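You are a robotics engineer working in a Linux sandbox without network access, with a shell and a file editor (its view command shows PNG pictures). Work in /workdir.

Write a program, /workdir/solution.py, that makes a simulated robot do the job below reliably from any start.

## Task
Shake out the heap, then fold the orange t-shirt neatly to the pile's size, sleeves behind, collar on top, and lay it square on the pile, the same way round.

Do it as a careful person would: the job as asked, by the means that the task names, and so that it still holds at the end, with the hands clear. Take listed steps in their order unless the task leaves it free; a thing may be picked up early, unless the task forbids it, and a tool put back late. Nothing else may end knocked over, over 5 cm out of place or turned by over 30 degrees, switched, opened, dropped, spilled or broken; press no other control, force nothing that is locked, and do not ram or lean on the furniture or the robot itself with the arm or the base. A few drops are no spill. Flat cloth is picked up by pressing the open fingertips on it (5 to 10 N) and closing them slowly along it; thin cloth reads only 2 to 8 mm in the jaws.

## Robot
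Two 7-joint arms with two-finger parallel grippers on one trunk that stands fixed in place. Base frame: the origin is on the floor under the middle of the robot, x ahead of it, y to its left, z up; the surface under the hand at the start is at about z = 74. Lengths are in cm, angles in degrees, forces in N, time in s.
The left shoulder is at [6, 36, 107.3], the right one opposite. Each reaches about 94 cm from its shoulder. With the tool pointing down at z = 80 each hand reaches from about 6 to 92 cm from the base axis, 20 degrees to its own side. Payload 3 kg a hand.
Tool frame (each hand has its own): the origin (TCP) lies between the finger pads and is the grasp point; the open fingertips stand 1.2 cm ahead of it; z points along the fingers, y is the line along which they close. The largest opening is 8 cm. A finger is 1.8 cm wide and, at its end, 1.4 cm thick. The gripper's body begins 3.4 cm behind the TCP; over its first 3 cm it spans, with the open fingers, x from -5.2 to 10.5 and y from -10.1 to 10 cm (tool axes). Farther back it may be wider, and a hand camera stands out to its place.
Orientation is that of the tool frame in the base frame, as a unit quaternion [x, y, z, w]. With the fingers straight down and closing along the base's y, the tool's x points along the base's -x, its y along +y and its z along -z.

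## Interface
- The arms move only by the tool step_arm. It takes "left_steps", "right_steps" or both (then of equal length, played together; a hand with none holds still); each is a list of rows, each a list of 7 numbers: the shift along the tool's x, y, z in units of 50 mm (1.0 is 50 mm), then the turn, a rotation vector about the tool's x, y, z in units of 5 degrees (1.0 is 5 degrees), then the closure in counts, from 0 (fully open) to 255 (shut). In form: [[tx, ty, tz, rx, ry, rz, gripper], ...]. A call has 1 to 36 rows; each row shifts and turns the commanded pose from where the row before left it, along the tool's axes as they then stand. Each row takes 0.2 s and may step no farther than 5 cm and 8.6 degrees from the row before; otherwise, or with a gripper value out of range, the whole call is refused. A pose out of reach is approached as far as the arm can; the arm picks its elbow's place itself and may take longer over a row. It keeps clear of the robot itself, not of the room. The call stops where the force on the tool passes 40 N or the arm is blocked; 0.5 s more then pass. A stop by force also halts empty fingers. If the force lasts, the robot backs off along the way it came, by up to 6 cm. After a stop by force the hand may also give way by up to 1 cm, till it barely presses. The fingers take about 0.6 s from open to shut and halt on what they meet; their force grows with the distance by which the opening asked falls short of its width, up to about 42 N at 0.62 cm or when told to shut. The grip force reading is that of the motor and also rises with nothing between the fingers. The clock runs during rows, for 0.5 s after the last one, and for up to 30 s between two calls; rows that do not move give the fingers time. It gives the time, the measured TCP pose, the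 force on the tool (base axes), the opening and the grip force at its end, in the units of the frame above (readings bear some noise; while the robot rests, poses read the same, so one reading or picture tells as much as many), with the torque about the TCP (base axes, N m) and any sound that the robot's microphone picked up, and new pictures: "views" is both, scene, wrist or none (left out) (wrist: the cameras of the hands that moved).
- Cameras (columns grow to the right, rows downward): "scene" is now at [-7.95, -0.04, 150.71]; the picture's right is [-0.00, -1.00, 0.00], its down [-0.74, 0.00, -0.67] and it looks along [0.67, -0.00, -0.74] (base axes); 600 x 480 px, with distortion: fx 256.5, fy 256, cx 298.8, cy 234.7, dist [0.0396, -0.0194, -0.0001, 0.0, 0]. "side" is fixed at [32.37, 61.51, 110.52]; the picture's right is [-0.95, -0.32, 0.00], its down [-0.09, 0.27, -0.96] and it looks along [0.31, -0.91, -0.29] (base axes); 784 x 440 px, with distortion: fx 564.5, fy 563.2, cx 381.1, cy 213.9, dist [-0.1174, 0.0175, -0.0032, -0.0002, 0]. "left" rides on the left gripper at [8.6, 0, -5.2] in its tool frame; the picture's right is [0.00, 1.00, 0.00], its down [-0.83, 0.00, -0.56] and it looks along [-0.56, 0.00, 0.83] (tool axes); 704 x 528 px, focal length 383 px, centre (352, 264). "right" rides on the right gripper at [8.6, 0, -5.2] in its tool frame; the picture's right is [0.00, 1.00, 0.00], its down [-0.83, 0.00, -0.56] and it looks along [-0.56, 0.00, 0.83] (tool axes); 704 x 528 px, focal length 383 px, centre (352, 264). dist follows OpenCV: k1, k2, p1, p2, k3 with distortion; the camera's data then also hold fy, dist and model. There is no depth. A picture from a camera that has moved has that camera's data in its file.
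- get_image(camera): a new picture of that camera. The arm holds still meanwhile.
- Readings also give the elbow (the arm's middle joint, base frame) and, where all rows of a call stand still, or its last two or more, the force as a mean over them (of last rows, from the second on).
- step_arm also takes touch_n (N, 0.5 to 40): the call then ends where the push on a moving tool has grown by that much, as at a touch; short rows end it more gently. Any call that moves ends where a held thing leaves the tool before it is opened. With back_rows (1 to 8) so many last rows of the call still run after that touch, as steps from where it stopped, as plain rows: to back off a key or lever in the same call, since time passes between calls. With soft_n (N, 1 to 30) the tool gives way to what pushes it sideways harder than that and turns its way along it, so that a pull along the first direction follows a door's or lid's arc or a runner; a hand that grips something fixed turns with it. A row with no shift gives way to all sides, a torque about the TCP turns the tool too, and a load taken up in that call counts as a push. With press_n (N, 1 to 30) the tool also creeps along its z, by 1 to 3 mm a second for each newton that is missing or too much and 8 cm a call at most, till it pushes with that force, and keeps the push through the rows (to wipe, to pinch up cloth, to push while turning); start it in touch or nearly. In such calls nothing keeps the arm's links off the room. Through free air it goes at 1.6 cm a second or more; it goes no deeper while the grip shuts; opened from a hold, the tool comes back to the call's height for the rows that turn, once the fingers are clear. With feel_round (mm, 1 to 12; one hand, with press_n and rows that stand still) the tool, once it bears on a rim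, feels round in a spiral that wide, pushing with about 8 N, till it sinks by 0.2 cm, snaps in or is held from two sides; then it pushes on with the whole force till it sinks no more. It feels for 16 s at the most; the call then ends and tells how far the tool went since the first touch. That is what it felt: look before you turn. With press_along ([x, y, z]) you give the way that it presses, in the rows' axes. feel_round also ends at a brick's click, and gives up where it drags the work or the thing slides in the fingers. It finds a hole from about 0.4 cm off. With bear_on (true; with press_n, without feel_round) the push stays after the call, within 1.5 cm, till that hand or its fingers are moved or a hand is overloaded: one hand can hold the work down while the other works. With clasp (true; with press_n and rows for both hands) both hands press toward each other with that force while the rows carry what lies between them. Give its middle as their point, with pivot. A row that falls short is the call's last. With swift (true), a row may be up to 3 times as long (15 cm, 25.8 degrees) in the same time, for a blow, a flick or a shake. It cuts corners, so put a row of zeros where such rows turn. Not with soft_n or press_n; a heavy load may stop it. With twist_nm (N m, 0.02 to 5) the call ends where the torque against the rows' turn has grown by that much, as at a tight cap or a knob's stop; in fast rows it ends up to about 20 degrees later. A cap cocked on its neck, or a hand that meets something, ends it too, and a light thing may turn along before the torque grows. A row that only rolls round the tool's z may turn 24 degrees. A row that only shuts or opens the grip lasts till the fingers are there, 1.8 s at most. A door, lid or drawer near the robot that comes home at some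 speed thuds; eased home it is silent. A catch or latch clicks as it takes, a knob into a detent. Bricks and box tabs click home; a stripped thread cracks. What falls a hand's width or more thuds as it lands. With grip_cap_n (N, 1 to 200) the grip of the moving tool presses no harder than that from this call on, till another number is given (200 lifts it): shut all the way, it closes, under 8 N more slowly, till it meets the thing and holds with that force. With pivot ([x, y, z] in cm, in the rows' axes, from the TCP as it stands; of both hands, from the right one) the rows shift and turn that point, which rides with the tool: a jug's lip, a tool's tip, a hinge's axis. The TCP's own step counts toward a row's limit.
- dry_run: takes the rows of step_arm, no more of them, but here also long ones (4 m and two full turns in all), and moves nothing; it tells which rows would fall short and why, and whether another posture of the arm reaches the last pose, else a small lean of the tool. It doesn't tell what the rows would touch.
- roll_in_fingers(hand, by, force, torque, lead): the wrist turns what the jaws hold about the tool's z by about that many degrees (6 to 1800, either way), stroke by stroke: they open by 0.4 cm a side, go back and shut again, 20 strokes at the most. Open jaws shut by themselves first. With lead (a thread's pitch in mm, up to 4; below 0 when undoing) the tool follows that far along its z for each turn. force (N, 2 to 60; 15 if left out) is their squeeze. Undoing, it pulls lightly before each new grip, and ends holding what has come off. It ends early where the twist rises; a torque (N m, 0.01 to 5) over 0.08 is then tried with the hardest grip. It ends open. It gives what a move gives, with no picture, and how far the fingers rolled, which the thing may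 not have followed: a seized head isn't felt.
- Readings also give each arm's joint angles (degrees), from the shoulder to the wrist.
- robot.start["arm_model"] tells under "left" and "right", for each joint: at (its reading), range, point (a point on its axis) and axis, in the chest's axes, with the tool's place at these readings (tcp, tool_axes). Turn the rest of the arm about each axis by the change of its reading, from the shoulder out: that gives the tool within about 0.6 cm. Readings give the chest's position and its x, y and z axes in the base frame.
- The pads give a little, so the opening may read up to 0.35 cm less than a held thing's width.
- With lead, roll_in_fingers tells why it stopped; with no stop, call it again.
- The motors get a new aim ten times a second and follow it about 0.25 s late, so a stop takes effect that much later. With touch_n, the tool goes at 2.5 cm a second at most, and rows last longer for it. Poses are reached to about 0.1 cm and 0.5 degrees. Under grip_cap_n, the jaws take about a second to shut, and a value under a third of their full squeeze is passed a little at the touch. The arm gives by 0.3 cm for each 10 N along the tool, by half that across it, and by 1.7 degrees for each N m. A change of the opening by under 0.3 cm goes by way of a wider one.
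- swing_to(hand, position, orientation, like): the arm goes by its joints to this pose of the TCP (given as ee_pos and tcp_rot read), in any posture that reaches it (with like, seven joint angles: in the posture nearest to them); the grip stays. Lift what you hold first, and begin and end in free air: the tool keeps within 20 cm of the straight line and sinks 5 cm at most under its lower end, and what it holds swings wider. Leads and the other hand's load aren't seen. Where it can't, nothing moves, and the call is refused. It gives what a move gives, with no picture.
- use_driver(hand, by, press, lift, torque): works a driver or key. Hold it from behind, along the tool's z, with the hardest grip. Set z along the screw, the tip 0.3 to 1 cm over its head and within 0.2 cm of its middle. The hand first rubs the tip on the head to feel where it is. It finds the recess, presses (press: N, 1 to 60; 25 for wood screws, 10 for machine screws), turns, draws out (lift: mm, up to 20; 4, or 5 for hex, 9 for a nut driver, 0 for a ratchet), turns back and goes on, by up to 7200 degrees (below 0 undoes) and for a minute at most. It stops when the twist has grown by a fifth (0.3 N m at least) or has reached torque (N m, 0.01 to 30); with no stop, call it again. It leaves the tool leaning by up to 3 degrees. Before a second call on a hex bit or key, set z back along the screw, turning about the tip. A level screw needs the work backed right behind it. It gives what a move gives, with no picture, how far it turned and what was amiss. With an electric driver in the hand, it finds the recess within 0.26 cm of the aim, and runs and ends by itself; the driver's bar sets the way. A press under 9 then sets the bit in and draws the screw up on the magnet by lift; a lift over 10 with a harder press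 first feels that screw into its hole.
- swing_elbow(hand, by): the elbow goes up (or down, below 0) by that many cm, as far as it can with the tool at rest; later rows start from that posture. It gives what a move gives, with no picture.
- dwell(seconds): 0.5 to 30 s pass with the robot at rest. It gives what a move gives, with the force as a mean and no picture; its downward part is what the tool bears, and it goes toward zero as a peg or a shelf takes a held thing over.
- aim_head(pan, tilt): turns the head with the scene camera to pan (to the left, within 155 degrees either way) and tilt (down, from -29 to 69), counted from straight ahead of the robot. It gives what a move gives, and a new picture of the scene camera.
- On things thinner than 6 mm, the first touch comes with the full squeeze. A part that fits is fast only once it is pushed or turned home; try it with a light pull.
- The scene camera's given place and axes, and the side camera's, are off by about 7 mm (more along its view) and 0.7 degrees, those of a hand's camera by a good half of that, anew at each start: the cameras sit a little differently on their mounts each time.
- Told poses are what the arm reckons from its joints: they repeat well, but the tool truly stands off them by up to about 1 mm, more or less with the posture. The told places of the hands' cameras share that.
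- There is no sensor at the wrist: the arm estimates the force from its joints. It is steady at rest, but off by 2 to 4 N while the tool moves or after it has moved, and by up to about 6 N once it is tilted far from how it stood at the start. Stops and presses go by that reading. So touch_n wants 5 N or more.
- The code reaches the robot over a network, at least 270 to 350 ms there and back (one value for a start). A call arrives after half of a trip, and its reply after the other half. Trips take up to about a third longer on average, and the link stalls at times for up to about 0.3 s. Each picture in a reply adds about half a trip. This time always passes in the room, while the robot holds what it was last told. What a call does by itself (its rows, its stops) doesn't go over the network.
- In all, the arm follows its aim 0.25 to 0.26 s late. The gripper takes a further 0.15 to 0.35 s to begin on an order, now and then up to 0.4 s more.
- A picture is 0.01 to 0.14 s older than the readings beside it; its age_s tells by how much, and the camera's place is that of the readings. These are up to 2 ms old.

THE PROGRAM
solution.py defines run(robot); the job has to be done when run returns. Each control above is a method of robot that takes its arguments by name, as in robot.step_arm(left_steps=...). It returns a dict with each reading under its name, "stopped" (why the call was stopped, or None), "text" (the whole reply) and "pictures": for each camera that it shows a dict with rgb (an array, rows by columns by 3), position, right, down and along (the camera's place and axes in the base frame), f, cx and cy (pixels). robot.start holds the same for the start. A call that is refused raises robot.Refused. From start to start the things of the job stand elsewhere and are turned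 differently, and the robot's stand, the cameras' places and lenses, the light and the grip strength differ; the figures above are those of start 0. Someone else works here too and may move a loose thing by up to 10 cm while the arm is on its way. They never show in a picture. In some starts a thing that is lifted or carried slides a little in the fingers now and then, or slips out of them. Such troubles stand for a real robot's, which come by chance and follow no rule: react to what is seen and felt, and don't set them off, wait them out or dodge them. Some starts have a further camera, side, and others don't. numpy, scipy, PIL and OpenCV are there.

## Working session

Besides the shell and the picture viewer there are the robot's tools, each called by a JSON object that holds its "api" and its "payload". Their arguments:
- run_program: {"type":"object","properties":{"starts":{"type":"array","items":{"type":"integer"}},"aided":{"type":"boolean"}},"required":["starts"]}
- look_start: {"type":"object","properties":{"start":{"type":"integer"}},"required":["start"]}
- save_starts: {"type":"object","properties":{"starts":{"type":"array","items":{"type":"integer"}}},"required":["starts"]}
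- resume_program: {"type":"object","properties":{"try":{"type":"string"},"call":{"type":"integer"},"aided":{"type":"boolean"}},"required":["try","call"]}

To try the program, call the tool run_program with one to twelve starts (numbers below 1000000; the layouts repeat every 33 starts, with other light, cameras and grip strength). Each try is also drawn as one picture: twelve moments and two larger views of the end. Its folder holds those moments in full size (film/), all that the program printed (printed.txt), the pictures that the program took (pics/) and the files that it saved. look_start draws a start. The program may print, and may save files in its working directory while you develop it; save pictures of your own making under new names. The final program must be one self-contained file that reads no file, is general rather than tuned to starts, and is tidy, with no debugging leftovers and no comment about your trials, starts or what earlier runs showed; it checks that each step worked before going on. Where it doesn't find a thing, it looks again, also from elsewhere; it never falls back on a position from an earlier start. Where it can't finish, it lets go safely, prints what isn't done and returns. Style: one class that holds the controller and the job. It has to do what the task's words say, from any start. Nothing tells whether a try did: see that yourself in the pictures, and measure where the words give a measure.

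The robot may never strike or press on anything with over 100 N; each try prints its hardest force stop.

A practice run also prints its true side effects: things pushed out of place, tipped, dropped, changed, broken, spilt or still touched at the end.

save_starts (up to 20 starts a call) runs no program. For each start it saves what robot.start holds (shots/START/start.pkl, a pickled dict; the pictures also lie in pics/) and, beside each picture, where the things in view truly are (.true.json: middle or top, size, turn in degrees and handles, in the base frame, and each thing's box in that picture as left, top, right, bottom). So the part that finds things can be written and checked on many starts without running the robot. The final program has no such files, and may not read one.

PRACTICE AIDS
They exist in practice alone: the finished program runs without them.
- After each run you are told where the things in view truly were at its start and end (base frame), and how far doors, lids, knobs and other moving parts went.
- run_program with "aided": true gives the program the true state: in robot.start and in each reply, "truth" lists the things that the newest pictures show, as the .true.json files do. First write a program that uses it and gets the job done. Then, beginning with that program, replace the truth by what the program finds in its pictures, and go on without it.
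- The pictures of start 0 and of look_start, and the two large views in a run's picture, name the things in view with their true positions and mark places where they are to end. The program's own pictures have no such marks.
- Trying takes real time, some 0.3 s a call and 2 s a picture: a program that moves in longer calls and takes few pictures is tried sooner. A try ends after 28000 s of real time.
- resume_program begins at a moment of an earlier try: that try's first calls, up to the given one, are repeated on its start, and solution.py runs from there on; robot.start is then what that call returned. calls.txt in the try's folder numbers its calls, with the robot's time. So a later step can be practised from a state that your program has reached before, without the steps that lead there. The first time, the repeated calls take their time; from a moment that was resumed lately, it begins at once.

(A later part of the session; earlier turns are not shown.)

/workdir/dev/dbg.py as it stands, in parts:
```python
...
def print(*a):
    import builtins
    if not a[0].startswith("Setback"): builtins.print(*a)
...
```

```bash
cd /workdir; sed -n 420,900p dev/main.py
```

```text
        y = self.work_y + 42 if hand == "left" else max(self.pile.centre[1] - 5, self.table[0, 1] + 24)
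        self.swing(hand, (50, y), TABLE_Z + 28, easy_yaw(hand, (50, y)), (0, 0))

    def touch(self, grips, width, clear):
        """Sets the fingertips, `width` apart, down at {hand: waypoint}, feeling from `clear` over the table."""
        if not grips or not all(grips.values()):
            raise RuntimeError("the cloth lies out of reach")
        for hand in set(HANDS) - set(grips):
            self.park(hand)
        self.move({hand: dict(grip, z=TABLE_Z + clear + 7, opening=width) for hand, grip in grips.items()},
                  {hand: dict(z=TABLE_Z + clear) for hand in grips})
        self.move({hand: dict(z=TABLE_Z + 0.6) for hand in grips}, pace=1, touch_n=5.5)

    def pinch(self, grips, width=4.0, clear=4.5):
        self.touch(grips, width, clear)
        self.close(grips)

    def close(self, hands):
        """Presses the fingertips on the cloth and closes them along it, till they squeeze."""
        for _ in range(3):
            with suppress(RuntimeError):
                self.move({hand: dict(by=(0, 0, -0.02), rows=3) for hand in hands},
                          {hand: dict(by=(0, 0, -0.06), opening=0, rows=2) for hand in hands}, press_n=7)
                break
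        self.move({hand: dict(by=(0, 0, 0.2), rows=2) for hand in hands},
                  {hand: dict(rows=2) for hand in hands})
        stalled = [hand for hand in hands if self.readings[hand + "_gripper_force"] < 17]
        if stalled:
            self.move({hand: dict(opening=self.readings[hand + "_finger_gap"] + 0.1) for hand in stalled},
                      {hand: dict(opening=0) for hand in stalled}, {hand: dict(rows=2) for hand in stalled})
        self.check_hold(hands)

    def holds(self, hand):
        return 0.08 < self.readings[hand + "_finger_gap"] and self.readings[hand + "_gripper_force"] > 5

    def check_hold(self, hands):
        if not all(map(self.holds, hands)):
            raise RuntimeError("the cloth is not in the fingers")

    def let_go(self, hands, away=(0, 0)):
        """Opens the fingers, strokes the pinched edge flat along `away` and rises."""
        poses = {hand: self.pose(hand) for hand in hands}
        self.move({hand: dict(opening=2.0) for hand in hands},
                  {hand: dict(rows=2) for hand in hands},
                  *[{hand: spot(hand, pose[:2] + np.multiply(away, 4.5), pose[2] + rise, pose[4:6], rows=4)
                     for hand, pose in poses.items()} for rise in (0.3, 7)],
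                  {hand: spot(hand, np.array([np.clip(pose[0], 46, 66), pose[1] + 10 * np.sign(SHOULDER[hand][1]) * (len(poses) - 1)]), max(pose[2], TABLE_Z + 24))
                   for hand, pose in poses.items()})

    def shake(self, hands):
        stroke = np.array([-7, 0, -7])
        strokes = [{hand: dict(by=way * stroke) for hand in hands} for way in (1, 0, -1, 0)]
        self.move(*strokes * 2, pace=12, swift=True)
        self.check_hold(hands)

    def span(self):
        return float(np.linalg.norm(self.pose("left")[:2] - self.pose("right")[:2]))

    def abreast(self, middle, z, span, lean=(0, 0), share=1.0):
        """A leg that carries the hands, `span` apart, that share of the way to side by side."""
        poses = [self.pose(hand) for hand in HANDS]
        line = nearest_turn(heading(poses[0] - poses[1]), 90, 360)
        turn = share * (90 - line)
        middle = np.multiply(share, middle) + (1 - share) * (poses[0] + poses[1])[:2] / 2
        return {hand: spot(hand, middle + side * span * direction(line + turn), z, lean, yaw=pose[3] + turn)
                for hand, pose, side in zip(HANDS, poses, (0.5, -0.5))}

    def lift(self, drop):
        """Raises what both hands hold till it hangs free, `drop` long, before the robot."""
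        self.move({hand: dict(by=(0, 0, 6)) for hand in HANDS},
                  *[self.abreast((58, self.work_y), TABLE_Z + (drop + 9) * share ** 0.5, self.span(), share=share)
                    for share in (0.25, 0.5, 0.75, 1)])
        self.check_hold(HANDS)

    def lay_down(self, drop, span, slant=0):
        """Draws what hangs from both hands out towards the robot. Gives the places where they let go."""
        sideways = abs(self.work_y - slant) + SHOULDER["left"][1] - span / 2
        far = min(self.near_x + 44, SHOULDER["left"][0] + np.sqrt(88 ** 2 - sideways ** 2))
        self.move(self.abreast((far, self.work_y - slant), TABLE_Z + drop + 2, span),
                  self.abreast((far - 9, self.work_y - slant), TABLE_Z + drop - 4, span),
                  self.abreast((self.near_x, self.work_y), TABLE_Z + 2.6, span, (16, 0)))
        self.check_hold(HANDS)
        places = {hand: self.pose(hand)[:2] for hand in HANDS}
        self.let_go(HANDS, (-1, 0))
        return places

    # Looking

    def picture_from(self, hand, at, turn=0):
        """A picture from a hand's camera, looking straight down on a point."""
        yaw = VIEW_YAW[hand] + turn
        side = direction(yaw + 180)
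        self.park("right" if hand == "left" else "left")
        if self.opening[hand] < 8:
            self.move({hand: dict(opening=8.0)})
        self.swing(hand, at - 4.2 * side, TABLE_Z + 44, yaw, CAMERA_PITCH * side)
        picture = self.robot.get_image(camera=hand)["pictures"][hand]
        return {**picture, "position": picture["position"] - np.r_[self.camera_error[hand], 0]}

    def cloth_in(self, picture, z, without_pile=False):
        """The patches of cloth that a picture shows on the table."""
        image = top_view(picture, z)
        cloth, pale = cloth_masks(image)
        allowed = cv2.rectangle(np.zeros_like(cloth), *to_pixels(self.table).astype(int).tolist(), 1, -1)
        if without_pile:
            box = cv2.boxPoints((self.pile.centre, (self.pile.length + 5, self.pile.width + 5),
                                 heading(self.pile.axis)))
            eye = picture["position"]
            top = eye[:2] + (box - eye[:2]) * (eye[2] - z) / (eye[2] - self.pile_z)
            cv2.fillConvexPoly(allowed, cv2.convexHull(to_pixels([*box, *top]).astype(np.int32)), 0)
        found = patches(cloth & allowed, 60)
        for patch in found:
            patch.image = image
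            patch.face_up = np.count_nonzero(pale & patch.mask) > 6 * SCALE ** 2
        return found

    def patch_at(self, picture, at, z):
        found = self.cloth_in(picture, z)
        if not found:
            raise RuntimeError("no cloth is in view")
        return min(found, key=lambda patch: np.linalg.norm(patch.centre - at))

    def calibrate(self, hand, over, cloth, turn):
        """Finds a camera's mounting error: it turns with the camera, while the cloth stays."""
        turned, plain = (self.patch_at(self.picture_from(hand, over, angle), cloth,
                                       TABLE_Z).centre for angle in (turn, 0))
        rotation = np.array([direction(turn), direction(turn + 90)]).T
        error = np.linalg.solve(np.eye(2) - rotation, plain - turned)
        if np.linalg.norm(error) < 2:
            self.camera_error[hand] = self.camera_error[hand] + error

    def survey(self):
        """Finds the table, the heap and the pile, and feels how high the pile is."""
        picture = self.robot.get_image(camera="scene")["pictures"]["scene"]
        for pan in (0, -20, 20, 0):
            self.table = table_bounds(top_view(picture, TABLE_Z))
            found = [frame_of(patch, 0) for patch in self.cloth_in(picture, TABLE_Z + 3)[:2]]
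            if len(found) == 2:
                break
            self.move({hand: spot(hand, SHOULDER[hand][:2] + (40, 0), TABLE_Z + 45) for hand in HANDS})
            picture = self.robot.aim_head(pan=pan, tilt=48)["pictures"]["scene"]
        else:
            raise RuntimeError("the heap and the pile are not in view")
        heap, self.pile = sorted(found, key=lambda frame: frame.fill)
        self.near_x = max(self.table[0, 0] + 8, 40)
        self.calibrate("right", self.pile.centre, self.pile.centre, -60)
        self.move({"right": dict(at=self.pile.centre, z=TABLE_Z + 10, lean=(0, 0), opening=3.0)})
        self.move({"right": dict(z=TABLE_Z + 2)}, pace=0.4, touch_n=6)
        self.pile_z = self.pose("right")[2] - FINGERTIP
        self.move({"right": dict(by=(0, 0, 4))})
        self.find_pile()
        self.calibrate("left", np.array([56, max(heap.centre[1], 5)]), heap.centre, -90)

    def view_pile(self, z):
        return self.patch_at(self.picture_from("right", self.pile.centre), self.pile.centre, z)

    def find_pile(self):
        """Measures the pile; its axis points towards the collar."""
        patch = self.view_pile(self.pile_z - 1.5)
        frames = [frame_of(patch, near) for near in (0, 90, 180, 270)]
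        self.pile = max((frame for frame in frames if frame.length >= frame.width), key=lambda frame: frame.notch)

    def look(self):
        """The shirt on the table beside the pile, or None."""
        for shift in (-5, 15, -25):
            picture = self.picture_from("left", np.array([57, np.clip(self.work_y + shift, 5, 36)]))
            for shirt in self.cloth_in(picture, TABLE_Z + 0.5, without_pile=True):
                if shirt.area > 150:
                    return shirt
        return None

    # Shaking out

    def draw_out(self, hand):
        """Shakes the shirt out from one hand and draws it out on the table."""
        start = np.array([55, self.work_y - 22])
        end = start + (4, 46) if hand == "left" else np.array([50, 26])
        self.move({hand: spot(hand, self.pose(hand)[:2], TABLE_Z + (26 if hand == "left" else 50))},
                  {hand: spot(hand, start + (0, 12), TABLE_Z + 56)})
        self.shake([hand])
        self.move({hand: spot(hand, start, TABLE_Z + 42, yaw=-25 if hand == "left" else 60)},
                  {hand: spot(hand, end, TABLE_Z + 4)})
        self.let_go([hand])

    def lift_by_corner(self, tips):
        for hand, tip in product(HANDS, tips):
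            yaw = nearest_turn(heading(tip.inward) + 90, easy_yaw(hand, tip.at))
            if grip := grip_at(hand, tip.at + 2 * tip.inward, yaw, 90):
                self.pinch({hand: grip}, clear=7)
                return self.draw_out(hand)
        raise RuntimeError("the shirt lies out of reach")

    def fetch(self):
        """Brings the shirt back from the pile, or from close by it."""
        cloth = self.cloth_in(self.picture_from("right", self.pile.centre), TABLE_Z + 1, without_pile=True)
        at = cloth[0].centre if cloth else self.pile.centre - 4 * self.pile.axis
        self.pinch({"right": grip_at("right", at, 160, 60)}, width=6, clear=13)
        self.draw_out("right")

    def shake_out(self, grips, drop, slant=0):
        """Stretches and shakes the shirt between two corners, and draws it out on the table."""
        self.pinch(grips)
        self.lift(drop)
        middle, z = (58, self.work_y), TABLE_Z + drop + 9
        self.move(self.abreast(middle, z, 56), pace=1, touch_n=5)
        span = self.span() - 1.5
        self.move(self.abreast(middle, z, span))
        self.shake(HANDS)
        return self.lay_down(drop, span, slant)

    def shake_by_hem(self, grips):
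        """Lays the shirt out from its hem, and combs the hem, which curls back, flat again."""
        self.shake_out(grips, 2.25 * self.pile.width)
        for hand, side in (("right", 0), ("right", -0.5), ("left", 0.5)):
            end = np.array([self.near_x - 5, self.work_y + side * self.pile.width])
            if comb := grip_at(hand, end, 0, 45):
                self.touch({hand: dict(comb, at=end + (10, 0))}, width=8, clear=3.5)
                self.move({hand: dict(by=(0, 0, 0.5))}, {hand: comb},
                          {hand: spot(hand, end, TABLE_Z + 8, comb["lean"])}, pace=1.5)

    def spread(self):
        """Shakes the shirt out till it lies flat, hem towards the robot, and gives its measures."""
        let_go_at, seen, allowed_flaw = [], [], 2.0
        for _ in range(14):
            try:
                shirt = self.look()
                if not shirt:
                    self.fetch()
                    continue
                hem, flat = find_hem(shirt, self.pile.width)
                if flat and flat.axes[0, 0] > 0.95:
                    if flat.flaw < allowed_flaw:
                        return flat
                    allowed_flaw += 0.4
                tips, let_go_at = rated_corners(shirt, self.pile.width, let_go_at), []
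                repeats = sum(overlap(shirt.mask, mask) > 0.82 for mask in seen)
                seen.append(shirt.mask)
                if hem and (grips := hem_grips(hem)) and (flat or repeats < 2):
                    self.shake_by_hem(grips)
                elif pairs := corner_pairs(tips)[repeats:]:
                    for hand, at in self.shake_out(pairs[0], 1.9 * self.pile.width, slant=7).items():
                        held = min(tips, key=lambda tip: np.linalg.norm(tip.at - pairs[0][hand]["at"]))
                        let_go_at.append((at, held.cuff))
                else:
                    tips.sort(key=lambda tip: tip.share - 0.1 * tip.seam + 0.01 * tip.at[0])
                    self.lift_by_corner(tips[repeats:] + tips)
            except RuntimeError as setback:
                self.recover(setback)
        raise RuntimeError("the shirt would not come flat")

    # Folding

    def fold_first_side(self, shirt, shake=False):
        """Lifts the shirt by one fold line and lays it on its other face, so that this side falls on top."""
        side = shirt.collar + self.pile.width / 2 - 0.1
        shoulder = shirt.along[np.abs(shirt.across - side) < 0.6].max()
        hem, top = shirt.origin + np.array([(1.8, side), (shoulder - 2.4, side)]) @ shirt.axes
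        line = heading(top - hem)
        self.pinch({"left": grip_at("left", top, line - 180, 30), "right": grip_at("right", hem, line, 30)})
        drop = 1.85 * self.pile.width
        self.lift(drop - 4 + 4 * shake)
        if shake:
            self.shake(HANDS)
        self.lay_down(drop, self.span() + 0.5)

    def fold_second_side(self, strip):
        """Takes the hem's corner and the cuff over in a flat arch, so that the collar is in the middle."""
        width = np.clip(2 * strip.collar, self.pile.width - 0.6, self.pile.width + 0.6)
        cuff = np.where(strip.along > strip.length / 2, strip.across, 0).argmax()
        points = np.array([(strip.along[cuff], strip.across[cuff] - 1.2), (1.7, strip.hem_width - 1)])
        way = -strip.axes[1]
        travel = dict(zip(HANDS, 2 * (points[:, 1] - width) - 2.7))
        self.pinch(grips_at(strip.origin + points @ strip.axes, way, 45))
        starts = {hand: self.pose(hand) for hand in HANDS}
        self.move(*[{hand: spot(hand, start[:2] + share * travel[hand] * way,
                                start[2] + 1.8 * share + np.sin(angle) * min(0.36 * travel[hand], 8),
                                start[4:6] - way * 24 * angle / np.pi) for hand, start in starts.items()}
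                    for angle in np.linspace(0, np.pi, 9)[1:] for share in [(1 - np.cos(angle)) / 2]], pace=2.5)
        self.check_hold(HANDS)
        self.let_go(HANDS, way)

    def fold_in_half(self, strip):
        """Lays the hem on the shoulders. The hands are close together, so the wrists lean apart."""
        way, away = strip.axes
        at = {"left": strip.origin + (1.2, strip.hem_width - 2.5) @ strip.axes,
              "right": strip.origin + (1.2, 2.5) @ strip.axes}
        yaw = {"left": heading(away) - 180, "right": heading(away)}
        apart = {"left": -12 * away, "right": 17 * away}
        self.pinch({hand: dict(at=at[hand], yaw=yaw[hand], lean=apart[hand] - 5 * way) for hand in HANDS})
        travel = 2 * (strip.length - self.pile.length) - 9.8
        pull = np.clip(at["right"][1] + travel - 25, 0, 15)
        end = travel - pull
        trail = {"left": 20 * way, "right": -8 * way}
        self.move(*[{hand: spot(hand, at[hand] + along * way, TABLE_Z + z, apart[hand] - share * trail[hand])
                     for hand in HANDS}
                    for along, z, share in ((0, 8, 0), (-pull, 14, 0), (end - 18, 16, 0.5), (end - 5, 10, 1),
                                            (end, 4.5, 1))], pace=2.5)
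        self.check_hold(HANDS)
        self.let_go(HANDS, way)

    def is_folded(self, strip, length, width):
        """Whether the shirt has these sizes and, once both sides are in, is a plain rectangle."""
        frame = strip.frame
        plain = width > self.pile.width or (frame.fill > 0.88 and frame.width < width + 2.3)
        centred = length == self.pile.length or abs(strip.collar - self.pile.width / 2) < 2
        return plain and centred and abs(strip.length - length) < 2.1 and abs(strip.hem_width - width) < 2.1

    def fold_to(self, step, before, length, width, tries=1):
        """Makes one fold and measures it. Tries again where the shirt has stayed as it was."""
        for tries_left in reversed(range(tries)):
            try:
                step(before)
            except RuntimeError as setback:
                if not tries_left:
                    raise
                self.recover(setback)
            if not (shirt := self.look()):
                break
            after = measure_strip(shirt)
            if self.is_folded(after, length, width):
                return after
            if not self.is_folded(after, before.length, before.hem_width):
                break
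            before = after
        raise RuntimeError("a fold came out uneven")

    def fold(self, flat):
        """Folds both sides onto the back and then the hem up. Gives the frame of the packet."""
        sizes = flat.length, (flat.hem_width + self.pile.width) / 2
        strip = self.fold_to(self.fold_first_side, flat, *sizes)
        if not flat.face_up:
            strip = self.fold_to(partial(self.fold_first_side, shake=True), strip, *sizes)
        strip = self.fold_to(self.fold_second_side, strip, flat.length, self.pile.width, tries=3)
        return self.fold_to(self.fold_in_half, strip, self.pile.length, self.pile.width, tries=3).frame

    # Stacking

    def lay_on_pile(self, packet):
        """Hangs the packet from its fold and draws it over the pile, which turns it face up."""
        self.find_pile()
        way, top, drop = self.pile.axis, self.pile_z, packet.length - 4.5
        grip = packet.centre - (packet.length / 2 - 4.4) * packet.axis
        end = self.pile.centre - (packet.length / 2 - 6.8) * way
        yaw = nearest_turn(heading(packet.axis) - 90, 30)
        self.pinch({"right": dict(at=grip, yaw=yaw, lean=(0, 0))}, width=8, clear=6)
        self.move({"right": spot("right", grip, TABLE_Z + 12)},
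                  {"right": spot("right", grip, top + drop + 3)}, pace=2.5)
        self.check_hold(["right"])
        yaw = nearest_turn(yaw + heading(-way) - heading(packet.axis), easy_yaw("right", end), 360)
        legs = [{"right": spot("right", end + ahead * way, top + z, lean * way, yaw=yaw)}
                for ahead, z, lean in ((drop + 5, drop + 3, 0), (drop + 7, drop - 3.5, 0), (drop - 5, drop - 6, 0),
                                       (5, 6, 12), (0, 4.2, 18), (-12, 3.6, 0), (-12, 15, 0))]
        self.move(*legs[:2], pace=3)
        self.move(*legs[2:5], pace=2)
        self.move({"right": dict(opening=8.0)}, {"right": dict(rows=2)})
        self.move(*legs[5:], pace=2)

    def smooth(self):
        """Spreads the fingers on the shirt, which presses out the creases of the grip."""
        yaw = nearest_turn(heading(self.pile.axis), 30)
        for along, width, push in ((5.5, 2.5, 3), (4, 4, 3), (-7.5, 5, 8)):
            at = self.pile.centre + along * self.pile.axis
            self.touch({"right": dict(at=at, yaw=yaw, lean=(0, 0))}, width, clear=self.pile_z + 7 - TABLE_Z)
            self.move({"right": dict(by=(0, 0, -0.01), opening=8.0, rows=6)}, {"right": dict(rows=2)}, press_n=push)
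            self.move({"right": dict(z=self.pile_z + 8)})

    def square_up(self):
        """Slides the shirt under the fingertips till none of its edges overhangs the pile."""
        pile = self.pile
        axes = np.array([pile.axis, left_of(pile.axis)])
        for allowed in (0.9, 1.2, 2.0):
            patch = self.view_pile(self.pile_z + 1.5)
            low, high = np.percentile((patch.outline - pile.centre) @ axes.T, [1, 99], axis=0)
            excess = high - low - (pile.length, pile.width)
            if not patch.face_up or excess.max() > 8:
                break
            if np.abs(low + high).max() < allowed and excess.max() < 3:
                return
            shift = -(0.8 * (low + high) + 1.3 * unit(low + high)) @ axes
            self.touch({"right": dict(at=pile.centre - shift, yaw=nearest_turn(heading(pile.axis), 30), lean=(0, 0))},
                       width=8, clear=self.pile_z + 7 - TABLE_Z)
            self.move({"right": dict(by=(0, 0, -0.01), rows=2)}, {"right": dict(at=pile.centre)}, pace=0.4, press_n=7)
            self.move({"right": dict(z=self.pile_z + 12)})
        raise RuntimeError("the shirt does not lie square on the pile")

    # The job

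    def recover(self, setback):
        """Puts down on the table whatever is still held, and takes the hands up."""
        print("Setback:", setback)
        holding = [hand for hand in HANDS if self.opening[hand] == 0 and self.readings[hand + "_finger_gap"] > 0.08]
        if holding:
            poses = {hand: self.pose(hand) for hand in holding}
            shift = (self.near_x + 10, self.work_y) - np.mean(list(poses.values()), axis=0)[:2]
            if max(pose[2] for pose in poses.values()) > TABLE_Z + 8:
                with suppress(RuntimeError):
                    self.move(*[{hand: spot(hand, pose[:2] + shift, z or pose[2]) for hand, pose in poses.items()}
                                for z in (None, TABLE_Z + 8)])
        for hand in HANDS[::-1]:
            with suppress(RuntimeError):
                self.let_go([hand])

    def run(self):
        surveyed, undone = False, "the shirt is not shaken out, folded or on the pile"
        for _ in range(5):
            try:
                if not surveyed:
                    self.survey()
                    surveyed = True
                flat = self.spread()
                undone = "the shirt is not folded neatly, nor on the pile"
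                packet = self.fold(flat)
                undone = "the folded shirt does not lie neatly on the pile"
                self.lay_on_pile(packet)
                self.smooth()
                self.square_up()
                return
            except (RuntimeError, self.robot.Refused) as setback:
                self.recover(setback)
        print("Not done:", undone)


def run(robot):
    ShirtFolder(robot).run()
```

```bash
cd /workdir; cat dev/dbg.py dev/keys.py dev/mk.sh tmp/mk.sh tmp/sum.sh tmp/ms.sh tmp/fin.py tmp/g.py tmp/ed.py
```

```text
# ---------------------------------------------------------------- development wrapper
import time, traceback, inspect, pickle
T0 = time.time(); LIMIT = 640
def log(*a):
    with open("log.txt", "a") as f: f.write(" ".join(map(str, a)) + "\n")
def brief(v):
    if isinstance(v, SimpleNamespace): return {k: brief(x) for k, x in vars(v).items() if np.size(x) < 5 and not isinstance(x, SimpleNamespace)}
    if isinstance(v, (tuple, list)): return [brief(x) for x in v]
    if isinstance(v, dict): return {k: brief(x) for k, x in v.items()}
    try: return np.round(np.asarray(v, float), 2).tolist() if v is not None else None
    except Exception: return str(v)
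class Spy:
    def __init__(s, robot): s.r = robot; s.start = robot.start; s.Refused = robot.Refused; s.n = 0
    def __getattr__(s, name):
        def call(**kw):
            try: r = getattr(s.r, name)(**kw)
            except s.Refused as e: log("REFUSED", name, e); raise
            s.n += 1
            who = [f.function for f in inspect.stack(0)[1:7] if f.function not in ("move", "wrapped", "pre", "<genexpr>")][0]
            if "time" in r:
                log(f"#{s.n} [{time.time()-T0:.0f}s t={r['time']}] {who}", *[f"| {h[0]} {np.round(r[h+'_ee_pos'],1).tolist()} F{np.round(r[h+'_force']).astype(int).tolist()} g{r[h+'_finger_gap']}/{r[h+'_gripper_force']:.0f} e{np.round(r[h+'_elbow']).astype(int).tolist()}" for h in HANDS if h + "_steps" in kw or kw.get("hand") == h], "STOP " + str(r["stopped"])[11:80] if r["stopped"] else "")
                s.text = r["text"]
                if r["time"] > LIMIT + s.start["time"]: raise TimeoutError("sim limit")
            else: log(f"#{s.n} {name} {kw}")
            t = r.get("truth") if r.get("pictures") else None
            for x in (t.get("things") if isinstance(t, dict) else t) or []:
                if "own_corners" in x: log("      truth", {k: v for k, v in x.items() if k in ("own_corners", "lies_open", "neck", "top_z")})
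            return r
        return call
def traced(name):
    f = getattr(ShirtFolder, name)
    def wrapped(self, *a, **k):
        if name in ("pinch", "recover"): log("  >", name, brief(a), k)
        if name == "recover": log("    at", [f.name for f in traceback.extract_tb(a[0].__traceback__) if f.name not in ("wrapped", "pre")], "|", [l[:260] for l in self.robot.text.split("\n") if "short" in l])
        r = f(self, *a, **k)
        if name == "view_pile": log("  = top", brief(frame_of(r, heading(self.pile.axis))))
        if name in ("survey", "find_pile"): log("  state", brief({k: v for k, v in vars(self).items() if k in ("pile", "pile_z", "camera_error", "table", "near_x", "work_y")}))
        if name in ("look", "view_pile") and r is not None:
            c = (self.near_x + 20, self.work_y) if name == "look" else self.pile.centre
            im = r.image.copy(); cv2.polylines(im, [to_pixels(r.outline).round().astype(np.int32)], True, (0, 0, 255), 1)
            self._v = (f"v{self.robot.n:03d}{name[0]}.jpg", im, to_pixels(c).astype(int)); draw(self, [])
        return r
    def pre(self, *a, **k):
        if name == "pinch" and hasattr(self, "_v") and a[0]: draw(self, [(g["at"], g["yaw"]) for g in a[0].values() if g])
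        return wrapped(self, *a, **k)
    setattr(ShirtFolder, name, pre)
def draw(self, grips):
    f, im, c = self._v
    for at, yaw in grips:
        cv2.line(im, *[tuple(to_pixels(at + s * direction(yaw + 90)).round().astype(int).tolist()) for s in (-2, 2)], (255, 0, 255), 2)
    cv2.imwrite(f, cv2.getRectSubPix(im, (460, 420), (float(c[0]), float(c[1])))[..., ::-1], [1, 92])
for n in ("survey", "find_pile", "view_pile", "look", "pinch", "recover"): traced(n)
def gtrace(name):
    f = globals()[name]
    def g(*a):
        r = f(*a)
        if name == "find_hem": log("  = area %.0f" % a[0].area, "hem", bool(r[0]), brief(r[1]))
        else: log("  = strip", {k: brief(getattr(r, k)) for k in ("origin", "length", "collar", "hem_width")}, brief(r.frame))
        return r
    globals()[name] = g
for n in ("find_hem", "measure_strip"): gtrace(n)
def print(*a):
    import builtins
    if not a[0].startswith("Setback"): builtins.print(*a)
def start_no(robot):
    return KEYS.get(str(np.round(robot.start["left_ee_pos"], 1).tolist()), -1)
def run(robot):
    try:
        log("start", start_no(robot)); experiment(Spy(robot), start_no(robot))
    except Exception as e:
        log(traceback.format_exc()); print("EXC", repr(e)[:150])
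def experiment(robot, no): ShirtFolder(robot).run()
KEYS = {'[64.0, 19.0, 100.9]': 3, '[63.5, 22.4, 104.1]': 23, '[52.8, 26.1, 99.9]': 33, '[51.7, 31.7, 109.2]': 8, '[53.1, 25.5, 100.5]': 5, '[64.8, 11.4, 101.6]': 17, '[54.5, 29.9, 99.2]': 26, '[52.5, 29.2, 107.1]': 27, '[57.4, 38.9, 101.1]': 21, '[54.7, 38.3, 109.1]': 9, '[55.2, 21.5, 101.4]': 2, '[54.0, 18.1, 100.1]': 11, '[56.8, 17.9, 104.0]': 25, '[57.6, 18.4, 109.6]': 13, '[54.6, 27.5, 99.8]': 6, '[59.3, 27.8, 105.4]': 14, '[63.0, 2.8, 103.4]': 19, '[52.3, 8.1, 99.2]': 29, '[46.8, 22.7, 101.6]': 30, '[58.5, 20.9, 99.4]': 24, '[62.4, 4.4, 108.0]': 7, '[49.1, 19.8, 104.8]': 0, '[51.1, 27.5, 104.2]': 31, '[48.5, 23.6, 107.1]': 22, '[51.7, 28.6, 105.4]': 20, '[54.9, 21.5, 101.7]': 10, '[54.2, 15.2, 100.6]': 18, '[48.3, 21.9, 99.8]': 15, '[50.5, 21.5, 104.8]': 32, '[46.1, 31.9, 105.7]': 12, '[50.9, 19.2, 102.0]': 16, '[42.8, 29.2, 100.4]': 4, '[61.5, 31.0, 106.3]': 1, '[65.1, 25.1, 101.3]': 28, '[53.0, 20.8, 103.2]': 34}
#!/bin/bash
# mk.sh [experiment file]: builds the debug solution.py and runs it on the mock
cd /workdir
python3 - > dev/keys.py <<'P'
import pickle,glob,numpy as np
print("KEYS =",{str(np.round(pickle.load(open(f,'rb'))['left_ee_pos'],1).tolist()):int(f.split('/')[1]) for f in glob.glob('shots/*/start.pkl')})
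P
cat dev/main.py dev/dbg.py dev/keys.py $1 > solution.py
#!/bin/bash
cd /workdir/tmp; for s in ${@:-13 21 19}; do timeout 190 python3 mock.py $s | head -8; grep -vE "^#" mock/log.txt | cut -c1-150 | grep -E "recover| at |Error" | head -4; grep -E "^#.*t=" mock/log.txt | tail -1 | cut -c1-60; done
#!/bin/bash
# sum.sh RUN: setbacks of each start
for d in $(ls -d /workdir/runs/$1_start* | sort -V); do echo "== ${d##*start}: $(grep -c 'get_image.*left' $d/log.txt) looks"; grep -A1 "> recover" $d/log.txt | grep -v '^--' | paste - - | sed -E "s/  > recover //; s/\{\}\s+at//; s/stopped in row [0-9]+//; s/\(the readings.*one'//; s/'//g" | cut -c1-${2:-230}; grep -E "^[A-Za-z]*Error" $d/log.txt; done
#!/bin/bash
# ms.sh RUN starts... : measurements
r=$1; shift; for s in "$@"; do echo "== $s"; awk '/^#/{n=$1} /^  = (strip|top)|flaw/{print n,$0}' /workdir/runs/${r}_start$s/log.txt | sed -E "s/'//g; s/[{}:,=]//g; s/(origin|base) \[[^]]*\]//; s/length/l/g; s/width/w/g; s/centre//; s/hem True//; s/ +/ /g" ; done
import sys,cv2,glob,numpy as np
# fin.py RUN [starts]: packet, first and last view on the pile
rows=[]
for s in sys.argv[2:] or sorted([d.split('start')[1] for d in glob.glob(f'/workdir/runs/{sys.argv[1]}_start*')],key=int):
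    d=f'/workdir/runs/{sys.argv[1]}_start{s}'; L=sorted(glob.glob(d+'/v*l.jpg'))[-1]; V=[f for f in sorted(glob.glob(d+'/v*v.jpg')) if f>L]
    if len(V)<2: continue
    im=cv2.imread(L); m=(im[...,2]>1.7*im[...,0].astype(float))&(im[...,2]>im[...,1]); c=np.median(np.argwhere(m),0)
    r=[cv2.getRectSubPix(im,(220,220),(c[1],c[0]))]+[cv2.imread(f)[100:320,120:340] for f in (V[1],V[-1])]
    r=cv2.resize(np.hstack(r),(930,310),interpolation=2); cv2.putText(r,s,(2,14),0,.5,(255,255,255),1); rows.append(r)
if len(rows)%2: rows.append(rows[0]*0)
cv2.imwrite('/workdir/tmp/m.png',np.vstack([np.hstack(rows[i:i+2]) for i in range(0,len(rows),2)]))
import sys,cv2,numpy as np,glob,re
# g.py run [width] [pattern] [first:last] [starts]: one row of look pictures for each start
run=sys.argv[1]; W=int(sys.argv[2]) if sys.argv[2:] else 230; pat=sys.argv[3] if sys.argv[3:] else 'v*l.jpg'; sl=eval('np.s_[%s]'%(sys.argv[4] if sys.argv[4:] else ':'))
rows=[]
for d in sorted(glob.glob(f'/workdir/runs/{run}_start*'),key=lambda d:int(d.split('start')[1])):
    no=d.split('start')[1]
    if sys.argv[5:] and no not in sys.argv[5].split(','): continue
    r=[]
    for f in sorted(glob.glob(d+'/'+pat))[sl]:
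        im=cv2.resize(cv2.imread(f),(W,W*42//46),interpolation=cv2.INTER_AREA); cv2.putText(im,no+':'+f.split('/')[-1][1:-4],(2,12),0,.45,(255,255,255),1); r.append(im)
    if r: rows.append(r)
n=max(map(len,rows)); rows=[np.hstack(r+[r[0]*0]*(n-len(r))) for r in rows]
k=max(1,1900//rows[0].shape[1])
while len(rows)%k and len(rows)>k: rows.append(rows[0]*0)
cv2.imwrite('/workdir/tmp/m.png',np.vstack([np.hstack(rows[i:i+k]) for i in range(0,len(rows),k)]))
import re
F='/workdir/dev/main.py'
class Ed:
    def __enter__(s): s.t=open(F).read(); return s
    def __exit__(s,e,*a):
        if not e: open(F,'w').write(s.t)
    def rep(s,a,b):
        assert s.t.count(a)==1,(s.t.count(a),a); s.t=s.t.replace(a,b)
    def fn(s,name,new):
        m=re.search(r'^( *)def %s\('%name,s.t,re.M); ind=m.group(1)
        e=re.compile(r'\n\n+(?= {0,%d}\S)'%len(ind)).search(s.t,m.end()); e=e.start() if e else len(s.t)
        s.t=s.t[:m.start()]+new.strip('\n')+s.t[e:] if new.strip() else s.t[:m.start()]+s.t[e:].lstrip('\n')
```

```bash
cd /workdir; tmp/sum.sh 028 260; grep -n "lay_on_pile" runs/028_start6/log.txt | head; grep -n "blocked" runs/028_start*/log.txt | cut -c1-260; ls tmp dev
```

```text
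== 0: 13 looks
== 1: 13 looks
== 2: 12 looks
[ (left hand): the arm was blocked; the commanded pose is now the measured one]  [spread, shake_by_hem, shake_out, lay_down, move] | []
== 3: 11 looks
== 5: 12 looks
== 6: 16 looks
[ (right hand): the arm was blocked; the commanded pose is now the measured one]  [run, lay_on_pile, move] | []
TimeoutError: sim limit
== 7: 13 looks
== 8: 11 looks
== 11: 16 looks
[the cloth is not in the fingers]  [fold_to, fold_second_side, pinch, close, check_hold] | []
[the cloth is not in the fingers]  [fold_to, fold_second_side, pinch, close, check_hold] | []
[the cloth is not in the fingers]  [run, fold, fold_to, fold_second_side, pinch, close, check_hold] | []
TimeoutError: sim limit
== 13: 11 looks
== 21: 14 looks
TimeoutError: sim limit
== 24: 13 looks
[the cloth is not in the fingers]  [fold_to, fold_in_half, pinch, close, check_hold] | []
215:#169 [2114s t=510.9] lay_on_pile | r [52.7, 11.4, 99.9] F[0, 0, -1] g0.91/37 e[24, -24, 132] 
216:#170 [2159s t=515.9] lay_on_pile | r [85.9, -12.4, 93.8] F[-1, 0, 0] g0.84/35 e[37, -32, 117] 
217:#171 [2196s t=520.2] lay_on_pile | r [64.4, -24.7, 83.5] F[-1, 1, -1] g0.8/35 e[28, -43, 130] STOP row 16 (right hand): the arm was blocked; the commanded pose is now t
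219:    at ['run', 'lay_on_pile', 'move'] | []
runs/028_start2/log.txt:91:#69 [710s t=178.7] lay_down | l [83.4, 33.8, 118.6] F[2, 0, 2] g0.35/20 e[30, 34, 129] | r [83.2, 4.4, 118.3] F[0, 1, 0] g0.27/19 e[31, -25, 125] STOP row 9 (left hand): the arm was blocked; the commanded pose is now the
runs/028_start2/log.txt:92:  > recover ['stopped in row 9 (left hand): the arm was blocked; the commanded pose is now the measured one'] {}
runs/028_start6/log.txt:217:#171 [2196s t=520.2] lay_on_pile | r [64.4, -24.7, 83.5] F[-1, 1, -1] g0.8/35 e[28, -43, 130] STOP row 16 (right hand): the arm was blocked; the commanded pose is now t
runs/028_start6/log.txt:218:  > recover ['stopped in row 16 (right hand): the arm was blocked; the commanded pose is now the measured one'] {}
dev:
base.py
dbg.py
e1.py
e2.py
e3.py
keys.py
main.py
main_v13.py
main_v28.py
mk.sh
st.py
st.sh
vis.py
x1.py
x2.py
x3.py
x4.py

tmp:
a.png
b.png
e1.py
e2.py
ed.py
fin.py
g.py
geo.py
kin.py
log.txt
m.png
m.py
m12.png
m13.png
mk.sh
mock
mock.py
ms.sh
ov.png
ov.py
show.sh
sum.sh
t1.py
t10.py
t2.py
t3.py
t4.py
t5.py
t6.py
t7.py
t8.py
t9.py
tab.json
tab.py
```

```bash
cd /workdir; python3 tmp/g.py 028 150 'v*.jpg' 2: 6,11,21; python3 -c "
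import cv2; print(cv2.imread('/workdir/tmp/m.png').shape)"; ls runs/028_start6 | head -40; head -c 1500 runs/028_start6/calls.txt
```

```text
(408, 2100, 3)
calls.txt
film
film.png
log.txt
pics
printed.txt
solution.py
v012v.jpg
v019l.jpg
v030l.jpg
v045l.jpg
v060l.jpg
v075l.jpg
v089l.jpg
v113l.jpg
v125l.jpg
v138l.jpg
v149l.jpg
v160l.jpg
v164v.jpg
v178l.jpg
v193l.jpg
v208l.jpg
1 0.2 s get_image
2 3.1 s swing_to
3 6.7 s swing_to
4 7.0 s get_image
5 10.1 s swing_to
6 10.4 s get_image
7 13.1 s step_arm
8 16.4 s step_arm
9 17.6 s step_arm
10 19.2 s step_arm
11 21.4 s swing_to
12 21.8 s get_image
13 25.0 s swing_to
14 28.1 s swing_to
15 28.4 s get_image
16 31.5 s swing_to
17 31.8 s get_image
18 33.6 s swing_to
19 33.9 s get_image
20 37.1 s step_arm
21 40.4 s step_arm
22 43.9 s step_arm
23 45.5 s step_arm
24 49.1 s step_arm
25 52.0 s step_arm
26 57.9 s step_arm
27 61.9 s step_arm
28 63.9 s step_arm
29 66.1 s swing_to
30 66.4 s get_image
31 70.8 s step_arm
32 73.2 s step_arm
33 80.8 s step_arm
34 82.5 s step_arm
35 85.0 s step_arm
36 88.5 s step_arm
37 94.7 s step_arm
38 95.8 s step_arm
39 98.5 s step_arm
40 103.9 s step_arm
41 108.4 s step_arm
42 110.2 s swing_to
43 111.9 s step_arm
44 115.9 s swing_to
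45 116.3 s get_image
46 119.9 s step_arm
47 122.3 s step_arm
48 129.3 s step_arm
49 131.0 s step_arm
50 133.6 s step_arm
51 137.8 s step_arm
52 140.0 s step_arm
53 141.0 s step_arm
54 144.0 s step_arm
55 149.5 s step_arm
56 154.7 s step_arm
57 156.3 s swing_to
58 158.1 s step_arm
59 160.9 s swing_to
60 161.2 s get_image
61 165.1 s step_arm
62 167.5 s step_arm
63 175.2 s step_arm
64 176.8 s step_arm
65 178.9 s step_arm
66 182.4 s step_arm
67 184.6 s step_arm
68 185.6 s step_arm
69 189.4 s step_arm
70 194.9 s step_arm
71 200.2 s step_arm
72 201.7 s swing_to
73 203.7 s step_arm
74 206.4 s swing_to
75 206.8 s get_image
76 210.4 s step_arm
77 212.8 s step_arm
7
```

```bash
cd /workdir; cat > tmp/g2.py <<'P'
import sys,cv2,numpy as np,glob
# g2.py run start [width] [cols] [slice]: all look pictures of one start
run,s=sys.argv[1:3]; W=int(sys.argv[3]) if sys.argv[3:] else 270; C=int(sys.argv[4]) if sys.argv[4:] else 7; sl=eval('np.s_[%s]'%(sys.argv[5] if sys.argv[5:] else '1:'))
out=[]
for no in s.split(','):
    r=[]
    for f in sorted(glob.glob(f'/workdir/runs/{run}_start{no}/v*.jpg'))[sl]:
        im=cv2.resize(cv2.imread(f),(W,W*42//46),interpolation=cv2.INTER_AREA); cv2.putText(im,no+':'+f.split('/')[-1][1:-4],(2,12),0,.45,(255,255,255),1); r.append(im)
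    while len(r)%C: r.append(r[0]*0)
    out+=[np.hstack(r[i:i+C]) for i in range(0,len(r),C)]
cv2.imwrite('/workdir/tmp/m.png',np.vstack(out))
P
python3 tmp/g2.py 028 6,11,21 260 7
```

```text
(no output)
```

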